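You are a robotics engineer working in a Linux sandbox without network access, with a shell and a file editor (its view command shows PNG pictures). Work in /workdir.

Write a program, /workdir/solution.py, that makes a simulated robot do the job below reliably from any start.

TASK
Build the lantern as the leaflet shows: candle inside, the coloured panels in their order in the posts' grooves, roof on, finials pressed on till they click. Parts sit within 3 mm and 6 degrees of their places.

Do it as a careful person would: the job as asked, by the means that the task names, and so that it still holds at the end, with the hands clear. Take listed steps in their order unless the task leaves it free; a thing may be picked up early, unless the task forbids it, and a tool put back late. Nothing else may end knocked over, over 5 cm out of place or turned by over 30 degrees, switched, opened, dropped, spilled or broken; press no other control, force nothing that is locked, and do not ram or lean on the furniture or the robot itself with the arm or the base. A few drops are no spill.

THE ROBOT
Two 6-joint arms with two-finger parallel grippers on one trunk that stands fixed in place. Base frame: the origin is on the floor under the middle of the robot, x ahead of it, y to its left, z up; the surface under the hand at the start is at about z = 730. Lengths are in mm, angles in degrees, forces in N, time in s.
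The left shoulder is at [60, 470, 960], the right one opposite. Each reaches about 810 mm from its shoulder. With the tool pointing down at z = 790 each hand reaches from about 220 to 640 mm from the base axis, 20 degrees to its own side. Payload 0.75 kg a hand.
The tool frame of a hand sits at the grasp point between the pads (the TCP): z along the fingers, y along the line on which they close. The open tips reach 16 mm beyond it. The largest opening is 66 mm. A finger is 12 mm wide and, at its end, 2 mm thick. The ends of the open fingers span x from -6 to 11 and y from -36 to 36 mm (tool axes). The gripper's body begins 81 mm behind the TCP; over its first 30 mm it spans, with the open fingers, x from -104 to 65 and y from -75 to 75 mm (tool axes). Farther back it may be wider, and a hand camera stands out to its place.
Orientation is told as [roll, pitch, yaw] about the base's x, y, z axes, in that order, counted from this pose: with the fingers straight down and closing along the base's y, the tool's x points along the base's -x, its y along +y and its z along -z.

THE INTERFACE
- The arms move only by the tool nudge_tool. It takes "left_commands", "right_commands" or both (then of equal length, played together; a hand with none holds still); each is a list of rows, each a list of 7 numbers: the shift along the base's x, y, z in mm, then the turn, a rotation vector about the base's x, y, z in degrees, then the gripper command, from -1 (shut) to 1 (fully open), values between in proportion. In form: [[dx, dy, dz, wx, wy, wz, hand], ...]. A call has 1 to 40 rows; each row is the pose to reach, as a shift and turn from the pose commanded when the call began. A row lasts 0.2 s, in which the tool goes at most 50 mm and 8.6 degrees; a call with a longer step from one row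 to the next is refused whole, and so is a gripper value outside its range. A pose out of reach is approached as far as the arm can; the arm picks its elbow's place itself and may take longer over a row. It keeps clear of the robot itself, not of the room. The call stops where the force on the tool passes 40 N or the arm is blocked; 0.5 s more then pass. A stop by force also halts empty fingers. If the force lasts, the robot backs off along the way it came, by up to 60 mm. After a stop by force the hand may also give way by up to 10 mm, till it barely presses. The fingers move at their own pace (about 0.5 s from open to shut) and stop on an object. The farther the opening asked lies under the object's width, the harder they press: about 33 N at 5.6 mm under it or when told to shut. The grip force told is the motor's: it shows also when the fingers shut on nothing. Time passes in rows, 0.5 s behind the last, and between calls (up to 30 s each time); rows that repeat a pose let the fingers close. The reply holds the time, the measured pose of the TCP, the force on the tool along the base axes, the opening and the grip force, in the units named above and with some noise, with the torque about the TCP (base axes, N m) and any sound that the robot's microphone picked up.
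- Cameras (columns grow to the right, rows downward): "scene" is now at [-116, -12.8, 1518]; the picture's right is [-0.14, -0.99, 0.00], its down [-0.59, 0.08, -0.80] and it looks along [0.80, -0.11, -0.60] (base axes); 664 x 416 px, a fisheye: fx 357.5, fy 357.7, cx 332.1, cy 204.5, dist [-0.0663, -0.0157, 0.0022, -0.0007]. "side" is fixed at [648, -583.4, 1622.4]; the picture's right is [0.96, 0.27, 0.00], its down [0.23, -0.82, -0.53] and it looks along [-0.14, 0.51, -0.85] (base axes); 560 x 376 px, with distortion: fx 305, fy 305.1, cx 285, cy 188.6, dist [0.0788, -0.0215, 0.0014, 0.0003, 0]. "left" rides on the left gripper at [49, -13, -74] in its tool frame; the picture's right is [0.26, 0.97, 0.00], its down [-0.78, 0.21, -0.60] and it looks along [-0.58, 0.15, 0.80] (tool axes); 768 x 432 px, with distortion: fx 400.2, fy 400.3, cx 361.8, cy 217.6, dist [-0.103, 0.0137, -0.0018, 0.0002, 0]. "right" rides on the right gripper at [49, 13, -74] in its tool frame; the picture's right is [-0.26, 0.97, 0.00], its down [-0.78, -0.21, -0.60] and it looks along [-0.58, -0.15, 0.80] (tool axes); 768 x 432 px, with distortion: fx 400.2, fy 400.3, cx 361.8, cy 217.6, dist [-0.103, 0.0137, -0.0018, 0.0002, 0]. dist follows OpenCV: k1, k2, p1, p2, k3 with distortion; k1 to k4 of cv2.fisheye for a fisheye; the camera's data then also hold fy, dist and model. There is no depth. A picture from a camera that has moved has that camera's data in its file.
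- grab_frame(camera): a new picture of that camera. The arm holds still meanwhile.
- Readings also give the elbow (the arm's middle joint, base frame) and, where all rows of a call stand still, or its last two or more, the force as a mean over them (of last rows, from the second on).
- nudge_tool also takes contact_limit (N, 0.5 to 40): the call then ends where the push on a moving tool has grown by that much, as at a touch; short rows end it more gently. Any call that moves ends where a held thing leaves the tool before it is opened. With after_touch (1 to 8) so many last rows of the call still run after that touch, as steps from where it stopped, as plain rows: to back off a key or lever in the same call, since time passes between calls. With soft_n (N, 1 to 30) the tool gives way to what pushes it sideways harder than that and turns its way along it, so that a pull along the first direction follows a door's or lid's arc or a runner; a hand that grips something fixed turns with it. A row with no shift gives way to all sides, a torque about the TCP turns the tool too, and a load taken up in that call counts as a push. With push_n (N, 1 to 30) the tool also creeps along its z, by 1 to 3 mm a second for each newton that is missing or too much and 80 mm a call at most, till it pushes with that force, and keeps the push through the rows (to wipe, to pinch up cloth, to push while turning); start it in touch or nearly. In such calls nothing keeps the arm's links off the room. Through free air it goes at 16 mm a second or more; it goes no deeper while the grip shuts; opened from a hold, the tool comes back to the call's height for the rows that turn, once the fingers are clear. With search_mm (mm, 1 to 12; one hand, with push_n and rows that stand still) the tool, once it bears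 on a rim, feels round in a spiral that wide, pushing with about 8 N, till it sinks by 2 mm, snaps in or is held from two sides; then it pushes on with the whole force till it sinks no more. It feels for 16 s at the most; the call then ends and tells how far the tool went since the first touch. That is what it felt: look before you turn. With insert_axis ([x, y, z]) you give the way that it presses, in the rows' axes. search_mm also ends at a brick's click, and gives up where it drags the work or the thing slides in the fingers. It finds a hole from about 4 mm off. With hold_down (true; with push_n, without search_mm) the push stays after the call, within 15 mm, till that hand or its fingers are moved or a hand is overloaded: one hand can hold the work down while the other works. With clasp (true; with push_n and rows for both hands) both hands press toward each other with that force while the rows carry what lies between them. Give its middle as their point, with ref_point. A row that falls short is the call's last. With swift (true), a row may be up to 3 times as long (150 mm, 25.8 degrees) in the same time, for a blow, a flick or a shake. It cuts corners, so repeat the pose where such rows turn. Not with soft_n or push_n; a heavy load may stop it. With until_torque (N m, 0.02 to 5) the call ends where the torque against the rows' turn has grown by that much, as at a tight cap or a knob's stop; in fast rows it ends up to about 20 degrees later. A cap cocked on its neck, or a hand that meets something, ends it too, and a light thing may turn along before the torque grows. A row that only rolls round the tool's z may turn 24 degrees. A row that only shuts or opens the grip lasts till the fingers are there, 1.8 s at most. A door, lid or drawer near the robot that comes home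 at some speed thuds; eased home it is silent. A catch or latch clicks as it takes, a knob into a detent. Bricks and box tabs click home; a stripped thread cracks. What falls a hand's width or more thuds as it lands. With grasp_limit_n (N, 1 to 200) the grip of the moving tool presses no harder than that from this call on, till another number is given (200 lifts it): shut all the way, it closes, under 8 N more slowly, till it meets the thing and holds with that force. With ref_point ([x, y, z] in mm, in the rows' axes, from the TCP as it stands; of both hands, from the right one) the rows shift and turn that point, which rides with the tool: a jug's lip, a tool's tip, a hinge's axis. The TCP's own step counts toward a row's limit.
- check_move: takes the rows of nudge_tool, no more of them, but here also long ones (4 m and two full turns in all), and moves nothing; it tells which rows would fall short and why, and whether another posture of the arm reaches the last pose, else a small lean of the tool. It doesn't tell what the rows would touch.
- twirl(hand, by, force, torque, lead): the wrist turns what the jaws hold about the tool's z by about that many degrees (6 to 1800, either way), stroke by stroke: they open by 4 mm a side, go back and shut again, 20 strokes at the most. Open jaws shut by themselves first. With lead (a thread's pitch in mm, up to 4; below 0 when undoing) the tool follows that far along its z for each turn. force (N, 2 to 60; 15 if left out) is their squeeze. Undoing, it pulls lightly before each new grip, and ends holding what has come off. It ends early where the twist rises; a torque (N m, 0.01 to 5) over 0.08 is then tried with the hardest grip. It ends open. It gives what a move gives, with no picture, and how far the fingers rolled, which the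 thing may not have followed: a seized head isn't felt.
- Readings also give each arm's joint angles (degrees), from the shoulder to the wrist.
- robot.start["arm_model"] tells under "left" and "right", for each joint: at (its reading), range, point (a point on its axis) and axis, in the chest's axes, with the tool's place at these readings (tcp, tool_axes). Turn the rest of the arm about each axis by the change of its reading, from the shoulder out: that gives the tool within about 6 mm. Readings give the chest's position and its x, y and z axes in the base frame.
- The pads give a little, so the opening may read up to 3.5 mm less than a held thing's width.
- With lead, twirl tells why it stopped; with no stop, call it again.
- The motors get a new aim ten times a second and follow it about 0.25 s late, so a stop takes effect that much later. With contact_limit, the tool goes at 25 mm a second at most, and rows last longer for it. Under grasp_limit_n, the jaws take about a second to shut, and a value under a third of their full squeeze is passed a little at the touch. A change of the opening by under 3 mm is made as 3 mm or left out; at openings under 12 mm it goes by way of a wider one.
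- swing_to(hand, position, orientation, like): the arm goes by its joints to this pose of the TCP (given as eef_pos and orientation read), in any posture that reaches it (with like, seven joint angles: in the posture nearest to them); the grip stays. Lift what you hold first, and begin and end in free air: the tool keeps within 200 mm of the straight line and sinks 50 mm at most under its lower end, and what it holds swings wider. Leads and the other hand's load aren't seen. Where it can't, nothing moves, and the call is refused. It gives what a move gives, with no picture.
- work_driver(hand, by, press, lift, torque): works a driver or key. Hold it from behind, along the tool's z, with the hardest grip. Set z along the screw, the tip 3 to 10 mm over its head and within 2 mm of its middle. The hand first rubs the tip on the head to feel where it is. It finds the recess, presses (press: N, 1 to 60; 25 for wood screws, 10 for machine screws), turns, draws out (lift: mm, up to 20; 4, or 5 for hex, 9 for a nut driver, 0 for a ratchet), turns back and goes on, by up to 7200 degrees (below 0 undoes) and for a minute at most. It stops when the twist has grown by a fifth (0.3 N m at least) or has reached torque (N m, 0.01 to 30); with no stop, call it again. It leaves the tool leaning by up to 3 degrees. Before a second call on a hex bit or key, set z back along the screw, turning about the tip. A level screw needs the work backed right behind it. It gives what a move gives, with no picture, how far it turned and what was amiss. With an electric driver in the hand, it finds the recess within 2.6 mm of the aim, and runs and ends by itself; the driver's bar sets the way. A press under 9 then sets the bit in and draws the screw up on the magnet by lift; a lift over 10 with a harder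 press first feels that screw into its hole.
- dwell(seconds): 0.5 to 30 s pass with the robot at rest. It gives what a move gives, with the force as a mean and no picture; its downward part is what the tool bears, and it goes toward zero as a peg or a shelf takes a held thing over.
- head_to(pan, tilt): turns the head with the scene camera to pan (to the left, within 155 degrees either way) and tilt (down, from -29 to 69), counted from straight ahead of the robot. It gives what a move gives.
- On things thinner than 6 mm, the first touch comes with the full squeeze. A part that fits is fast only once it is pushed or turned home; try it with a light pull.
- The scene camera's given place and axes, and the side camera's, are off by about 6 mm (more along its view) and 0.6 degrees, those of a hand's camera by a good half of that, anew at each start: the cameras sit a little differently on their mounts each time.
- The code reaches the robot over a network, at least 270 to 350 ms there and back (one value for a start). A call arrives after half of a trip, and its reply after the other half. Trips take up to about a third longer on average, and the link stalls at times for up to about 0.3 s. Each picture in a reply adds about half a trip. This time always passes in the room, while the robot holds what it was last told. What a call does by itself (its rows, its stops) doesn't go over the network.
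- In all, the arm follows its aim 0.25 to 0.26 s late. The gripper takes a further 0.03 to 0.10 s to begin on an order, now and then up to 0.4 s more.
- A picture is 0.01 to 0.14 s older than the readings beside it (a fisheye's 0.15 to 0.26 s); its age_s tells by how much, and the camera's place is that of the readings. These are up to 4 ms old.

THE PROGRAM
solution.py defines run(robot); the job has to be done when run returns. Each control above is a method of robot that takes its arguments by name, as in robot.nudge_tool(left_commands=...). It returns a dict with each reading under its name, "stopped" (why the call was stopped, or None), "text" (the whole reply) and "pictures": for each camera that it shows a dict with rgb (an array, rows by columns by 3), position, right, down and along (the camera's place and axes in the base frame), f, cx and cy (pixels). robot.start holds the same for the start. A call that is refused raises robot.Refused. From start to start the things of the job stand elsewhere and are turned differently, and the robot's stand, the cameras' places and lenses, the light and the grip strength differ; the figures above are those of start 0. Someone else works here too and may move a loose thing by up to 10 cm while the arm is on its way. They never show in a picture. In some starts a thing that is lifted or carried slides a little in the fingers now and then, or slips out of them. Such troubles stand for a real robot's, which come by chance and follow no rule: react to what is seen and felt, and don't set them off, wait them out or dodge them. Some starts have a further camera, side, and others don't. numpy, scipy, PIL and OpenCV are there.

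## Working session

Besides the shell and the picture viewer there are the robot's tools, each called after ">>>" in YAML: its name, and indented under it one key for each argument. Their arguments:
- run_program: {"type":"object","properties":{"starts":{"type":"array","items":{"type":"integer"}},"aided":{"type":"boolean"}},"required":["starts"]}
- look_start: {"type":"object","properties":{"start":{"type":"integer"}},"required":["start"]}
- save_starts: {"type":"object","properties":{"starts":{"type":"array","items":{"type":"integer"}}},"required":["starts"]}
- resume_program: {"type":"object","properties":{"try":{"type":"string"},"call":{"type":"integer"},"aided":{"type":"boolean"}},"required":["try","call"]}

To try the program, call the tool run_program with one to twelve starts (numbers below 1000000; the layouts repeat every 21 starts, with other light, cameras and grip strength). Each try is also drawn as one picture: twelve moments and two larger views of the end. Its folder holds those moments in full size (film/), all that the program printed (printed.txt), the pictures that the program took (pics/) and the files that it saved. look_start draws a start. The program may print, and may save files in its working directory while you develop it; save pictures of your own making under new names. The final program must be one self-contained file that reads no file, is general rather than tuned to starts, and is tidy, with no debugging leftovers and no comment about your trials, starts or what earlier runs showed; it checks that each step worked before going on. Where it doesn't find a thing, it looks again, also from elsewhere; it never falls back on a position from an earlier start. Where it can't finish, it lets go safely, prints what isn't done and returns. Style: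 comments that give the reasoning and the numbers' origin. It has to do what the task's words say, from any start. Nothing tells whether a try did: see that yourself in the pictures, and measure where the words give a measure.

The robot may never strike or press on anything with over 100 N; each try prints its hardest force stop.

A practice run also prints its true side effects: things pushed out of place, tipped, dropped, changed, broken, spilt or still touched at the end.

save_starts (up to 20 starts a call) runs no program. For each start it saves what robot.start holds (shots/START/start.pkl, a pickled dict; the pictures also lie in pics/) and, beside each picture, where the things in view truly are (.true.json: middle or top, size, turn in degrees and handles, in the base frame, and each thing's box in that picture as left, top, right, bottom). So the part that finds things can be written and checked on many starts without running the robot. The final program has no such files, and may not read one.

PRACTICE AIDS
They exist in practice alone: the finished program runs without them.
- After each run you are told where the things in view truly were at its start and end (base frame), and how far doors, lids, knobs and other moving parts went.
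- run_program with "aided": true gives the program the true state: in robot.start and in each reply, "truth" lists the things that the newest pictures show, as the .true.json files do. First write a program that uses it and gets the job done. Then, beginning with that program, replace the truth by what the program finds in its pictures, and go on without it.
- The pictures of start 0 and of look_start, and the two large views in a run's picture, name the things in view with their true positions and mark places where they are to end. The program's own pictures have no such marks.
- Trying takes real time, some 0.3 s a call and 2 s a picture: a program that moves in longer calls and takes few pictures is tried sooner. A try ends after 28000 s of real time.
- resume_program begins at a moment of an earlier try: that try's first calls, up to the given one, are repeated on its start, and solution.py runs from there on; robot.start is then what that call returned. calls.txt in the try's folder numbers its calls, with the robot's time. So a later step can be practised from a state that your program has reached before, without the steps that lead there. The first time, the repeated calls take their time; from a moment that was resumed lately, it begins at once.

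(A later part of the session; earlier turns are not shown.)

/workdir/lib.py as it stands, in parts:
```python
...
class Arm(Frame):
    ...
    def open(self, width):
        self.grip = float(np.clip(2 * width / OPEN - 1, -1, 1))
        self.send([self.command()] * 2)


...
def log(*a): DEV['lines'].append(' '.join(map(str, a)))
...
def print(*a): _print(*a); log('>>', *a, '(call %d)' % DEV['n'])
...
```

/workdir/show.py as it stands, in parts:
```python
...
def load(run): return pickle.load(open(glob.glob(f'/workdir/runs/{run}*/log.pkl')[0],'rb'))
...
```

View /workdir/v/a.png

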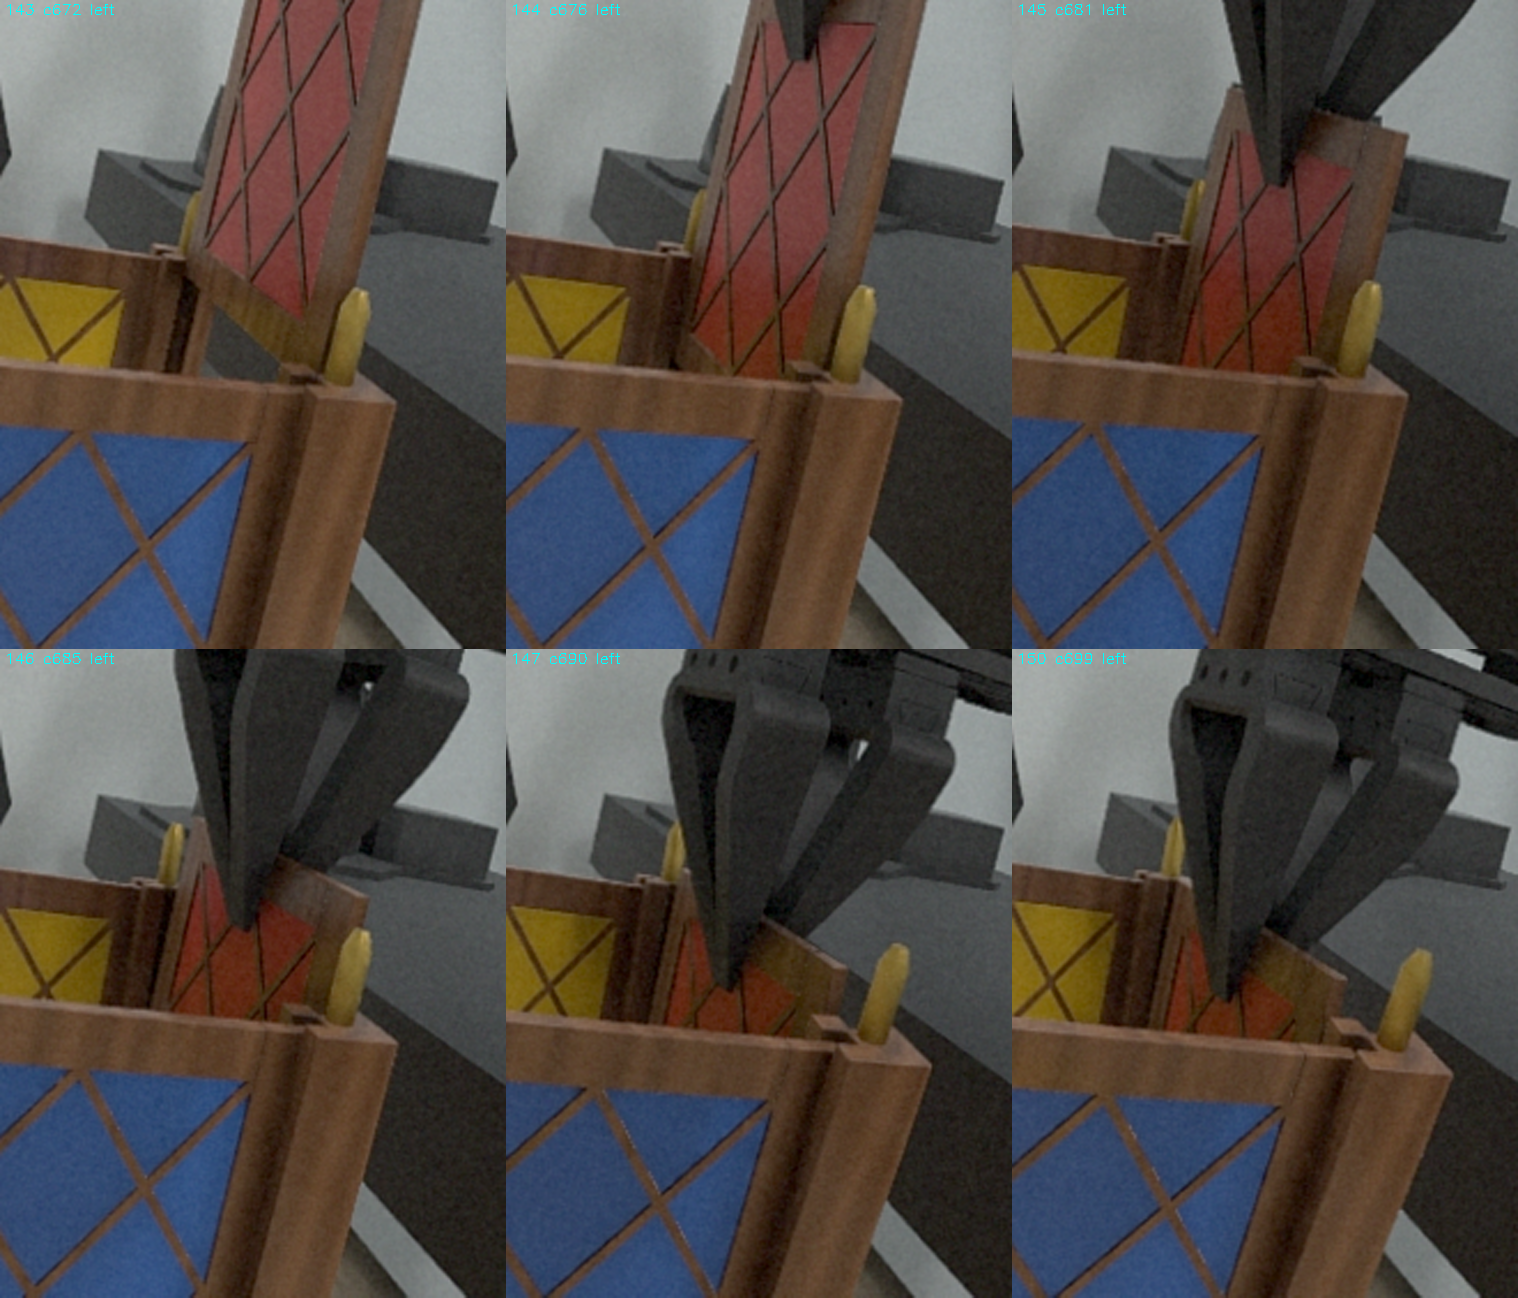

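View /workdir/v/b.png

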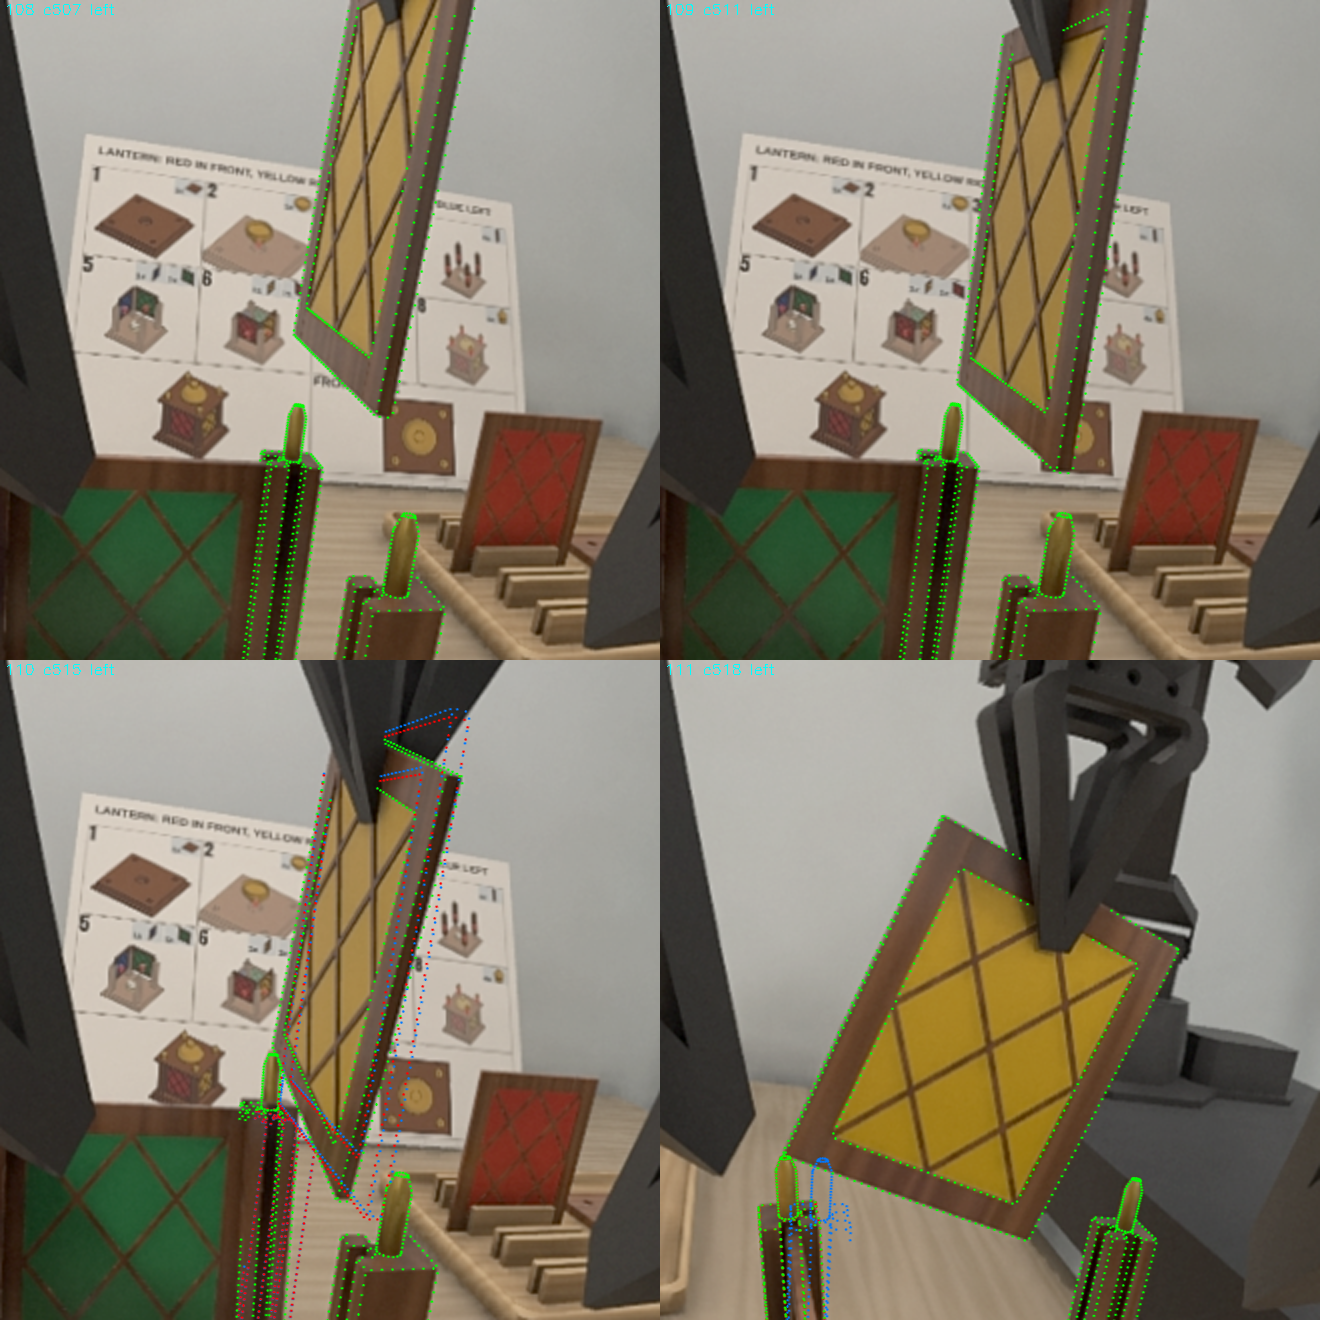

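```bash
cd /workdir && awk '/take yellow/{p=1} /take red/{p=0} p' runs/030_start120/dev.txt | cut -c1-125 | grep -v 'watch off' | tail -n +131 | grep -v 'True found.*post\|post: True' | head -120
```

```text
   pic 123 base: not in view
   pic 123 yellow panel: True found 0.80 surprise 0.7 n 206 move [ 0.1 -0.  -0.6  0.1  0.3 -0.2] 
   look off [-1.6 -0.8 39.6  0.   0.5 -0. ] h 40.0 a 1.8 F [4.9 5.4 0.9] call 580
   steer off [-2.1 -0.3 29.2  0.   0.3 -0.2] h 29.4 a 2.2 F [2.7 3.3 0.6] call 581
   steer off [-2.  -2.4 18.4 -0.5  0.8 -0. ] h 19.0 a 3.1 F [-10.1  -9.2   0.1] call 582
   steer off [ 1.8  0.2 13.9 -0.2 -0.2 -0.1] h 14.0 a 1.8 F [0.8 0.5 2. ] call 583
   pic 124 base: not in view
   pic 124 yellow panel: True found 0.78 surprise 0.8 n 160 move [ 0.2 -0.2 -0.8 -0.   0.3 -0.2] 
   look off [ 1.8  0.3 13.2 -0.2  0.   0.1] h 13.2 a 1.9 F [0.8 0.5 2. ] call 584
   steer off [ 0.7  0.7  8.3 -0.2 -0.1  0. ] h 8.3 a 1.0 F [3.9 2.8 1.7] call 585
   steer off [-0.1  0.1  4.3 -0.1 -0.1  0.1] h 4.3 a 0.2 F [3.4 3.  2.1] call 586
   steer off [-0.   0.4  3.   0.  -0.1  0.1] h 3.1 a 0.5 F [4.7 5.1 8.9] call 587
   steer off [-0.1  0.6  3.   0.1 -0.   0.1] h 3.0 a 0.6 F [ 5.8  4.7 14.8] call 588
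   pic 125 base: False found 0.11 surprise 1.0 n 24 move [-1.1  0.  -0.1 -0.   0.   0.4] 
   pic 125 post: False found 0.34 surprise 3.5 n 126 move [ 3.6 -2.1  0.1  0.4  0.2  2.8] 
   pic 125 post: False found 0.15 surprise 1.1 n 232 move [ 0.3 -0.6  0.   0.   0.  -0.4] 
   pic 125 yellow panel: True found 0.62 surprise 3.8 n 295 move [-0.5 -0.9 -0.  -2.6 -0.1 -5.8] 
  RESULT yellow panel [19.8  5.7  8.3]
   pic 126 yellow panel: True found 0.53 surprise 4.3 n 257 move [-4.1 -1.  -3.6  4.2 -4.1  3.9] 
   pic 127 base: False found 0.39 surprise 3.5 n 200 move [ 0.   4.3  0.5  0.2  0.  -1. ] 
   pic 127 post: False found 0.27 surprise 5.2 n 317 move [ 6.5  1.7  1.1 -1.2  0.1  1.9] 
   pic 127 post: False found 0.26 surprise 3.5 n 176 move [-2.2  0.7 -1.4 -0.2 -0.5  0.1] 
   pic 127 yellow panel: True found 0.53 surprise 0.8 n 256 move [-0.1 -0.   0.2  0.  -0.1  0. ] 
  RESULT yellow panel [16.1  3.   4. ]
>> Trouble: the yellow panel does not sit right (call 597)
== call 597 t 1108: take yellow panel
  plan yellow panel [306. -40. 755.] -> [308. -57. 752.] right lean 0 pads [ 0.  0. 97.] yaws -6 -2 0.0s
   pic 128 yellow panel: True found 0.51 surprise 2.6 n 229 move [-0.  -3.1 -1.1  0.   0.6 -0.1] 
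   pic 129 yellow panel: True found 0.68 surprise 3.9 n 122 move [ 0.4  3.4 -0.6 -1.1  0.1  0.8] 
  grip 2.9 33.1 call 610
== call 611 t 1141: set_in yellow panel
   pic 130 base: False found 0.19 surprise 2.9 n 39 move [-1.8  4.5 -1.   0.2  0.2  0.9] 
   pic 130 base: False found 0.23 surprise 4.1 n 47 move [-3.2  7.  -1.5  0.2  0.2  3.5] 
   pic 130 post: False found 0.75 surprise 6.0 n 341 move [14.5  0.  -0.1 -0.1 -1.   0.7] 
   pic 130 post: False found 0.78 surprise 5.3 n 386 move [14.5  0.3  0.2 -0.3 -1.   0.2] 
   pic 130 post: False found 0.93 surprise 7.5 n 244 move [ 2.3 15.5  0.1 -0.4 -0.5  1.6] 
   pic 130 post: False found 0.95 surprise 6.5 n 244 move [ 2.1 16.   0.4 -0.2 -0.6  2.9] 
>> Trouble: the base is not where it was (call 614)
== call 614 t 1148: set_in yellow panel
== call 615 t 1151: set_in yellow panel
  SEARCH pic 131 base [312.   8. 730.] err [ 3. -1.  0.] yaw -4 true -93.0 tilt 0 [0.62]
   pic 132 base: True found 0.58 surprise 0.9 n 33 move [-1.6  0.   0.8  0.1 -0.1 -2.8] 
   pic 132 yellow panel: True found 0.76 surprise 2.0 n 310 move [ 3.3 -0.3 -2.4 -0.1  0.9  0. ] 
   look off [  1.4   1.3 131.2  -1.6  -0.8   1.5] h 131.9 a 2.9 F [-4.  -6.7 -1.7] call 624
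   pic 133 base: not in view
   pic 133 yellow panel: True found 0.82 surprise 1.4 n 295 move [-0.7 -0.  -0.6  0.2  0.7  0. ] 
   look off [ -0.8  -1.3 142.1  -0.2   0.6  -0.3] h 142.5 a 1.7 F [ 6.5 11.   3.6] call 631
   pic 134 base: not in view
   pic 134 yellow panel: True found 0.72 surprise 1.0 n 307 move [ 0.6  0.1  0.2 -0.1 -0.2 -0.1] 
   look off [ -0.5   3.5 120.3   0.5  -0.1  -0.3] h 120.3 a 3.8 F [5.3 9.3 2.9] call 634
   pic 135 base: True found 0.69 surprise 4.2 n 41 move [-5.6 -3.1  2.  -0.6  0.3 -0.3] 
   pic 135 post: False found 0.86 surprise 7.9 n 280 move [ 3.2 -2.6 -4.1 -0.  -0.3 -0.1] 
   pic 135 yellow panel: True found 0.85 surprise 4.2 n 331 move [ 3.5  0.7 -1.9  0.2 -0.1 -0.1] 
   look off [  0.9   1.2 118.2   0.7  -0.1   1.2] h 118.2 a 2.4 F [3.  5.2 1. ] call 636
   steer off [  0.5  -1.4 115.9  -0.1  -0.2   0.2] h 116.0 a 1.7 F [-3.7 -6.4 -1.7] call 637
   steer off [ -0.3  -1.  115.5  -0.2  -0.1   0.2] h 115.6 a 1.2 F [-4.3 -9.9 -3. ] call 638
   steer off [  0.2   0.1 115.8  -0.2  -0.1   0.2] h 115.9 a 0.4 F [ -5.5 -11.   -3.7] call 639
   steer off [  0.3   0.2 115.9  -0.2  -0.1   0.2] h 116.0 a 0.5 F [-1.9 -3.8  0.1] call 640
   steer off [  0.5   1.3 114.2  -0.   -0.3   0.2] h 114.4 a 1.6 F [1.9 1.  3.5] call 641
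   peck off [  0.5   1.3 114.2  -0.   -0.3   0.2] h 114.4 a 1.6 F [1.9 1.  3.5] call 641
   pic 136 base: False found 0.90 surprise 5.5 n 49 move [-5.1 -0.1  0.1 -0.   0.1 -2. ] 
   pic 136 base: True found 0.90 surprise 3.2 n 43 move [-4.9 -0.5  0.1 -0.   0.  -2.2] 
   pic 136 post: False found 0.36 surprise 1.7 n 224 move [-0.1 -0.6 -0.1  0.   0.3 -0.3] 
   pic 136 post: False found 0.49 surprise 6.8 n 360 move [ 1.1 -6.  -0.7  3.   3.4 -0.7] 
   pic 136 post: False found 0.40 surprise 5.4 n 270 move [ 0.5 -1.3 -0.7  1.   2.9 -2.2] 
   pic 136 post: False found 0.54 surprise 5.1 n 270 move [ 3.9 -2.9 -1.2  0.8  1.  -5.1] 
   pic 136 yellow panel: True found 0.92 surprise 1.4 n 360 move [ 0.8  1.5  0.   0.3 -0.  -0. ] 
   look off [  8.5   2.6 114.    0.3  -0.3   2.5] h 114.3 a 9.9 F [1.9 1.  3.5] call 642
   pic 137 base: True found 0.85 surprise 0.7 n 52 move [-0.5 -0.2  0.  -0.   0.1  0.3] 
   pic 137 post: False found 0.40 surprise 4.7 n 319 move [ 2.1 -2.5 -1.2  5.   2.1 -0.8] 
   pic 137 post: False found 0.52 surprise 6.0 n 363 move [ 3.3 -6.3 -1.6  3.1  1.3 -1.6] 
   pic 137 post: False found 0.48 surprise 4.8 n 294 move [ 2.9 -3.  -0.6  0.2  2.3 -6.4] 
   pic 137 post: False found 0.85 surprise 6.9 n 293 move [ 7.5 -4.4 -1.9  0.1 -0.2  3.3] 
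   pic 137 yellow panel: True found 0.98 surprise 0.7 n 339 move [ 0.1 -0.2  0.3 -0.4  0.  -0. ] 
   look off [  8.7   4.6 126.2   0.1  -0.2   2.2] h 126.3 a 10.9 F [-3.5 -5.3 -3.7] call 644
   pic 138 base: True found 0.88 surprise 1.1 n 55 move [-0.  -1.2  0.2 -0.   0.1 -0.1] 
   pic 138 post: False found 0.48 surprise 5.7 n 358 move [ 1.9 -6.1 -1.6  3.1  2.7 -1.3] 
   pic 138 post: False found 0.49 surprise 5.2 n 403 move [ 2.6 -6.4 -2.1  3.   1.9 -0.8] 
   pic 138 post: False found 0.84 surprise 6.8 n 309 move [ 7.  -4.7 -2.4 -0.7  0.2  3.5] 
   pic 138 post: False found 0.84 surprise 5.8 n 309 move [ 7.2 -4.4 -2.6 -0.4 -0.   3.6] 
   pic 138 yellow panel: True found 0.95 surprise 0.8 n 321 move [-0.3  0.2  0.1 -0.1  0.  -0.1] 
   look off [ -1.2   0.4 143.3  -0.   -0.1   0.2] h 143.4 a 1.3 F [ 0.7 -0.8 -1.7] call 648
   pic 139 base: True found 0.84 surprise 0.5 n 55 move [-0.1 -0.2  0.1 -0.   0.  -0. ] 
   pic 139 post: False found 0.47 surprise 5.1 n 399 move [ 2.3 -6.1 -2.2  3.1  2.  -1.2] 
   pic 139 post: False found 0.64 surprise 7.7 n 396 move [  1.2 -13.5  -0.7  -0.1   4.1   3.9] 
   pic 139 post: False found 0.77 surprise 5.6 n 312 move [ 6.1 -4.7 -2.5 -0.7 -6.6  0.1] 
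   pic 139 post: False found 0.77 surprise 5.0 n 312 move [ 6.3 -4.5 -2.6 -0.6 -6.8  0.1] 
   pic 139 yellow panel: False found 0.14 surprise 1.6 n 315 move [-1.4  0.   0.7 -0.   0.4  0. ] 
   pic 139 yellow panel: True found 0.98 surprise 1.9 n 365 move [-17.2  -1.1  -0.9  -1.   10.1  -0. ] 
   look off [-14.2   3.1 124.9   1.2   9.6  -0.1] h 132.5 a 15.2 F [ 2.8  3.3 10.5] call 652
   steer off [ -2.3   0.6 123.1  -0.1   0.4  -0.1] h 123.4 a 2.4 F [5.  9.2 6. ] call 653
   steer off [  0.2   0.2 123.4   0.1   0.2  -0.1] h 123.6 a 0.4 F [ 3.6 10.4  7.6] call 654
   steer off [  0.6   0.2 123.3   0.2   0.2  -0.1] h 123.5 a 0.6 F [5.4 9.3 6.9] call 655
   steer off [  0.2   0.3 123.2   0.3   0.1  -0.1] h 123.3 a 0.3 F [5.  8.6 7.4] call 656
   steer off [ -0.    0.6 122.4   0.4   0.1  -0. ] h 122.5 a 0.6 F [4.1 9.3 8.5] call 657
   steer off [ -0.    0.1 121.8   0.4   0.1   0.1] h 121.9 a 0.1 F [4.4 7.7 8.1] call 658
   steer off [  0.1   0.4 120.4   0.5  -0.    0.1] h 120.4 a 0.4 F [3.9 8.5 8.2] call 659
   steer off [  0.1  -0.7 118.7   0.5   0.1   0.1] h 118.8 a 0.8 F [3.8 8.4 7.4] call 660
   steer off [  2.   -1.  117.7  -0.1  -0.5  -0.1] h 118.1 a 2.3 F [-2.4 -8.2  2.6] call 661
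   steer off [  1.   -0.1 117.5  -0.1  -0.6  -0.2] h 118.0 a 1.1 F [2.8 2.1 8.1] call 662
   steer off [  2.2   1.  116.1   0.2  -0.4   0.2] h 116.4 a 2.5 F [2.1 1.9 8.9] call 663
   steer off [  1.3  -0.6 112.1  -0.1  -0.3  -0.2] h 112.3 a 1.5 F [4.6 4.7 9.3] call 664
   steer off [ -0.6  -1.8 106.1  -0.2  -0.1  -0.1] h 106.1 a 2.0 F [4.2 5.3 9.9] call 665
   peck off [ -0.6  -1.8 106.1  -0.2  -0.1  -0.1] h 106.1 a 2.0 F [4.2 5.3 9.9] call 665
   pic 140 base: True found 0.83 surprise 1.6 n 47 move [-0.1 -0.  -0.   0.  -0.1 -1.1] 
   pic 140 post: False found 0.83 surprise 6.5 n 320 move [  4.8  -6.3  -0.4  -1.1 -15.5   0.1] 
   pic 140 post: False found 0.84 surprise 5.8 n 318 move [  5.   -6.1  -0.6  -0.7 -15.9   0.2] 
   pic 140 yellow panel: False found 0.11 surprise 1.7 n 333 move [-3.4  1.5 -2.2  0.6  1.3  0.2] 
   pic 140 yellow panel: True found 0.69 surprise 4.4 n 341 move [-45.4   1.3  -2.6   0.5  24.2   0.4] 
   look off [-49.    4.5 103.9   3.3  23.9  -0.8] h 122.3 a 53.1 F [4.2 5.3 9.9] call 666
   pic 141 base: True found 0.88 surprise 1.4 n 53 move [-0.2  0.3 -0.   0.   0.   1. ] 
   pic 141 post: False found 0.48 surprise 3.5 n 371 move [ 0.2 -0.4  0.   2.2 -0.2 -1.2] 
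   pic 141 post: False found 0.49 surprise 2.4 n 409 move [ 1.6 -1.2 -0.9  1.6  0.8 -0.5] 
   pic 141 post: False found 0.77 surprise 6.3 n 272 move [  5.7  -6.    0.9  -0.3 -12.5   1.4] 
   pic 141 post: False found 0.77 surprise 5.5 n 271 move [  5.8  -6.1   0.8  -0.2 -12.4   1.6] 
   pic 141 yellow panel: False found 0.95 surprise 7.6 n 330 move [-1.   0.1 11.7  0.1  0.2 -0.1] 
   pic 141 yellow panel: True found 0.95 surprise 2.4 n 328 move [-1.1  0.4 11.9  0.1  0.4 -0. ] 
   look off [-44.2   2.9 122.1   2.8  24.2  -1.5] h 140.7 a 48.3 F [ 0.1 -2.  -3.6] call 668
   pic 142 base: True found 0.87 surprise 0.5 n 52 move [-0.2  0.1 -0.   0.   0.   0.1] 
   pic 142 post: False found 0.49 surprise 2.5 n 406 move [ 1.6 -1.  -1.2  1.7  0.3 -0.6] 
```

```bash
cd /workdir && cat > q.py <<'E'
import sys,pickle,glob,numpy as np
np.set_printoptions(suppress=True,linewidth=200,precision=1)
L=pickle.load(open(glob.glob(f'runs/{sys.argv[1]}*/log.pkl')[0],'rb'))
a,b=int(sys.argv[2]),int(sys.argv[3]); side=sys.argv[4]
for c in L['calls']:
    if a<=c['n']<=b:
        r=c['r']; k=c['kw']; rows=k.get(side+'_commands')
        tr=[t for t in r.get('truth') or [] if 'base' in t['name']]
        print(c['n'],c['name'],(len(rows),np.array(rows[0]),np.array(rows[-1])) if rows else list(k)[:1],np.array(r[side+'_eef_pos']),np.array(r[side+'_orientation']),np.array(r[side+'_contact_force']),r[side+'_opening'],[(t['centre'],t['yaw']) for t in tr])
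E
python3 q.py 030_start120 579 594 right | sed 's/array//g'; python3 show.py 030_start120 123 124 125 127 -n 2
```

```text
579 nudge_tool (2, ([-2.2,  0. , -2. ,  0. ,  0. ,  0. , -1. ]), ([-4.3,  0. , -4. ,  0. ,  0. ,  0. , -1. ])) [314.1 -57.1 894.9] [ 2.7 45.8  2.5] [4.9 5.4 0.9] 2.9 [([308.0, -6.0, 741.0], -91.0)]Traceback (most recent call last):
  File "/workdir/q.py", line 9, in <module>
    print(c['n'],c['name'],(len(rows),np.array(rows[0]),np.array(rows[-1])) if rows else list(k)[:1],np.array(r[side+'_eef_pos']),np.array(r[side+'_orientation']),np.array(r[side+'_contact_force']),r[side+'_opening'],[(t['centre'],t['yaw']) for t in tr])
                                                                                                              ~^^^^^^^^^^^^^^^^^
KeyError: 'right_eef_pos'
```

View /workdir/v/a.png

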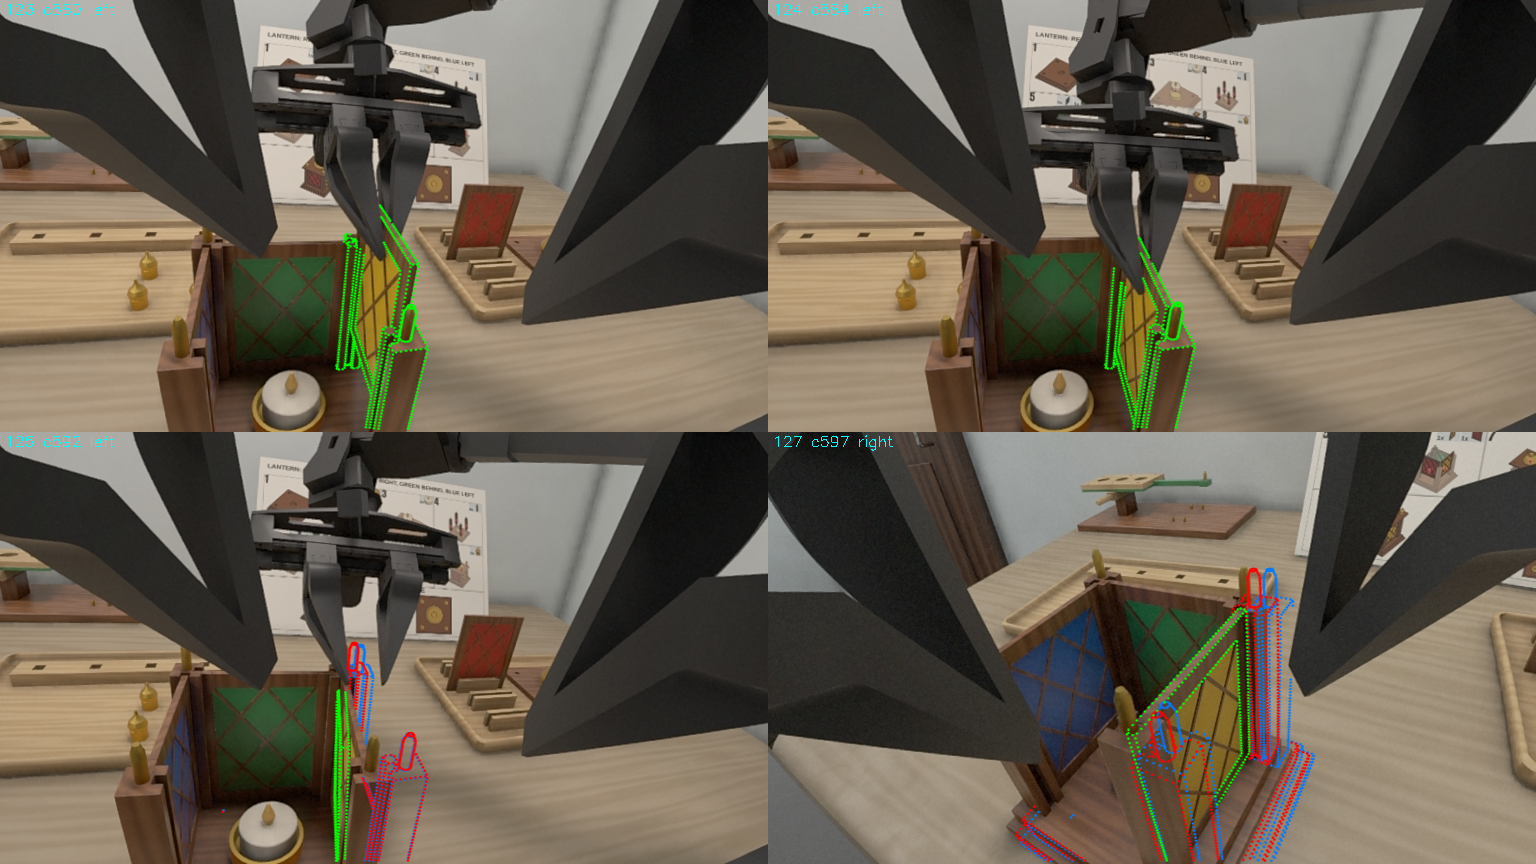

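```bash
cd /workdir && sed -i "s/    if a<=c\['n'\]<=b:/    if a<=c['n']<=b and side+'_eef_pos' in c['r']:/" q.py && python3 q.py 030_start120 583 594 right | sed 's/array//g'
```

```text
583 nudge_tool (2, ([-0.9,  1. , -4. ,  0.1, -0.3,  0.1, -1. ]), ([-1.7,  1.9, -8.1,  0.3, -0.7,  0.2, -1. ])) [316.2 -55.7 869.2] [ 2.4 45.1  2.2] [0.8 0.5 2. ] 2.9 [([308.0, -6.0, 741.0], -91.0)]
585 nudge_tool (1, ([-1.6, -0.1, -3.7,  0. ,  0. ,  0. , -1. ]), ([-1.6, -0.1, -3.7,  0. ,  0. ,  0. , -1. ])) [314.9 -55.3 864.3] [ 2.4 45.   2.1] [3.9 2.8 1.7] 2.9 [([308.0, -6.0, 741.0], -91.0)]
586 nudge_tool (1, ([-0.7, -0.5, -2.6,  0. ,  0. ,  0. , -1. ]), ([-0.7, -0.5, -2.6,  0. ,  0. ,  0. , -1. ])) [314.1 -56.  860.3] [ 2.5 45.   2.2] [3.4 3.  2.1] 2.9 [([308.0, -6.0, 741.0], -91.0)]
587 nudge_tool (1, ([ 0.2, -1. , -4.7,  0. ,  0. ,  0. , -1. ]), ([ 0.2, -1. , -4.7,  0. ,  0. ,  0. , -1. ])) [314. -56. 859.] [ 2.7 44.9  2.4] [4.7 5.1 8.9] 2.9 [([308.0, -6.0, 741.0], -91.0)]
588 nudge_tool (2, ([ 0.5, -0.6, -2.8,  0. ,  0. ,  0. , -1. ]), ([ 1. , -1.2, -5.5,  0. ,  0. ,  0. , -1. ])) [314.1 -55.9 859. ] [ 2.8 45.   2.4] [ 5.8  4.7 14.8] 2.9 [([308.0, -6.0, 741.0], -91.0)]
589 nudge_tool (2, ([ 6. , 22. , 15.4,  1.4,  2.6, -3.2, -1. ]), ([ 6. , 22. , 15.4,  1.4,  2.6, -3.2, -1. ])) [318.9 -39.2 861.7] [ 2.5 47.4 -0.6] [-12.6 -14.9   1.4] 2.9 [([310.0, 9.0, 741.0], -93.0)]
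590 nudge_tool (2, ([ 0. ,  0. ,  0. ,  0. ,  0. ,  0. , -0.3]), ([ 0. ,  0. ,  0. ,  0. ,  0. ,  0. , -0.3])) [319.1 -37.3 861.2] [ 3.8 47.4  0.4] [5.7 5.2 1.5] 21.8 [([310.0, 9.0, 741.0], -93.0)]
591 nudge_tool (9, ([ 1.7, 10.3,  3.3,  0.5,  2.1, -1.7, -0.3]), ([ 20.5, -18.2,  42.8,   1.1,  -1.2,   0.7,  -0.3])) [337.3 -52.7 885.1] [ 3.5 48.2  0.6] [ 1.5  0.9 -3.2] 21.8 [([310.0, 9.0, 741.0], -93.0)]
593 nudge_tool ['left_commands'] [338.3 -52.9 887.3] [ 3.8 48.   0.9] [ 4.7  4.9 -2.3] 21.8 [([310.0, 9.0, 741.0], -93.0)]
594 nudge_tool (22, ([-0. ,  0. ,  0. , -0. ,  0. , -0. , -0.3]), ([-101.3,  -22.8,    6.7,   22.2,  -63.8,   36.9,   -0.3])) [241.3 -73.1 919.7] [  1.9 -19.8  43.6] [0.8 1.9 3. ] 21.8 [([310.0, 9.0, 741.0], -93.0)]
```

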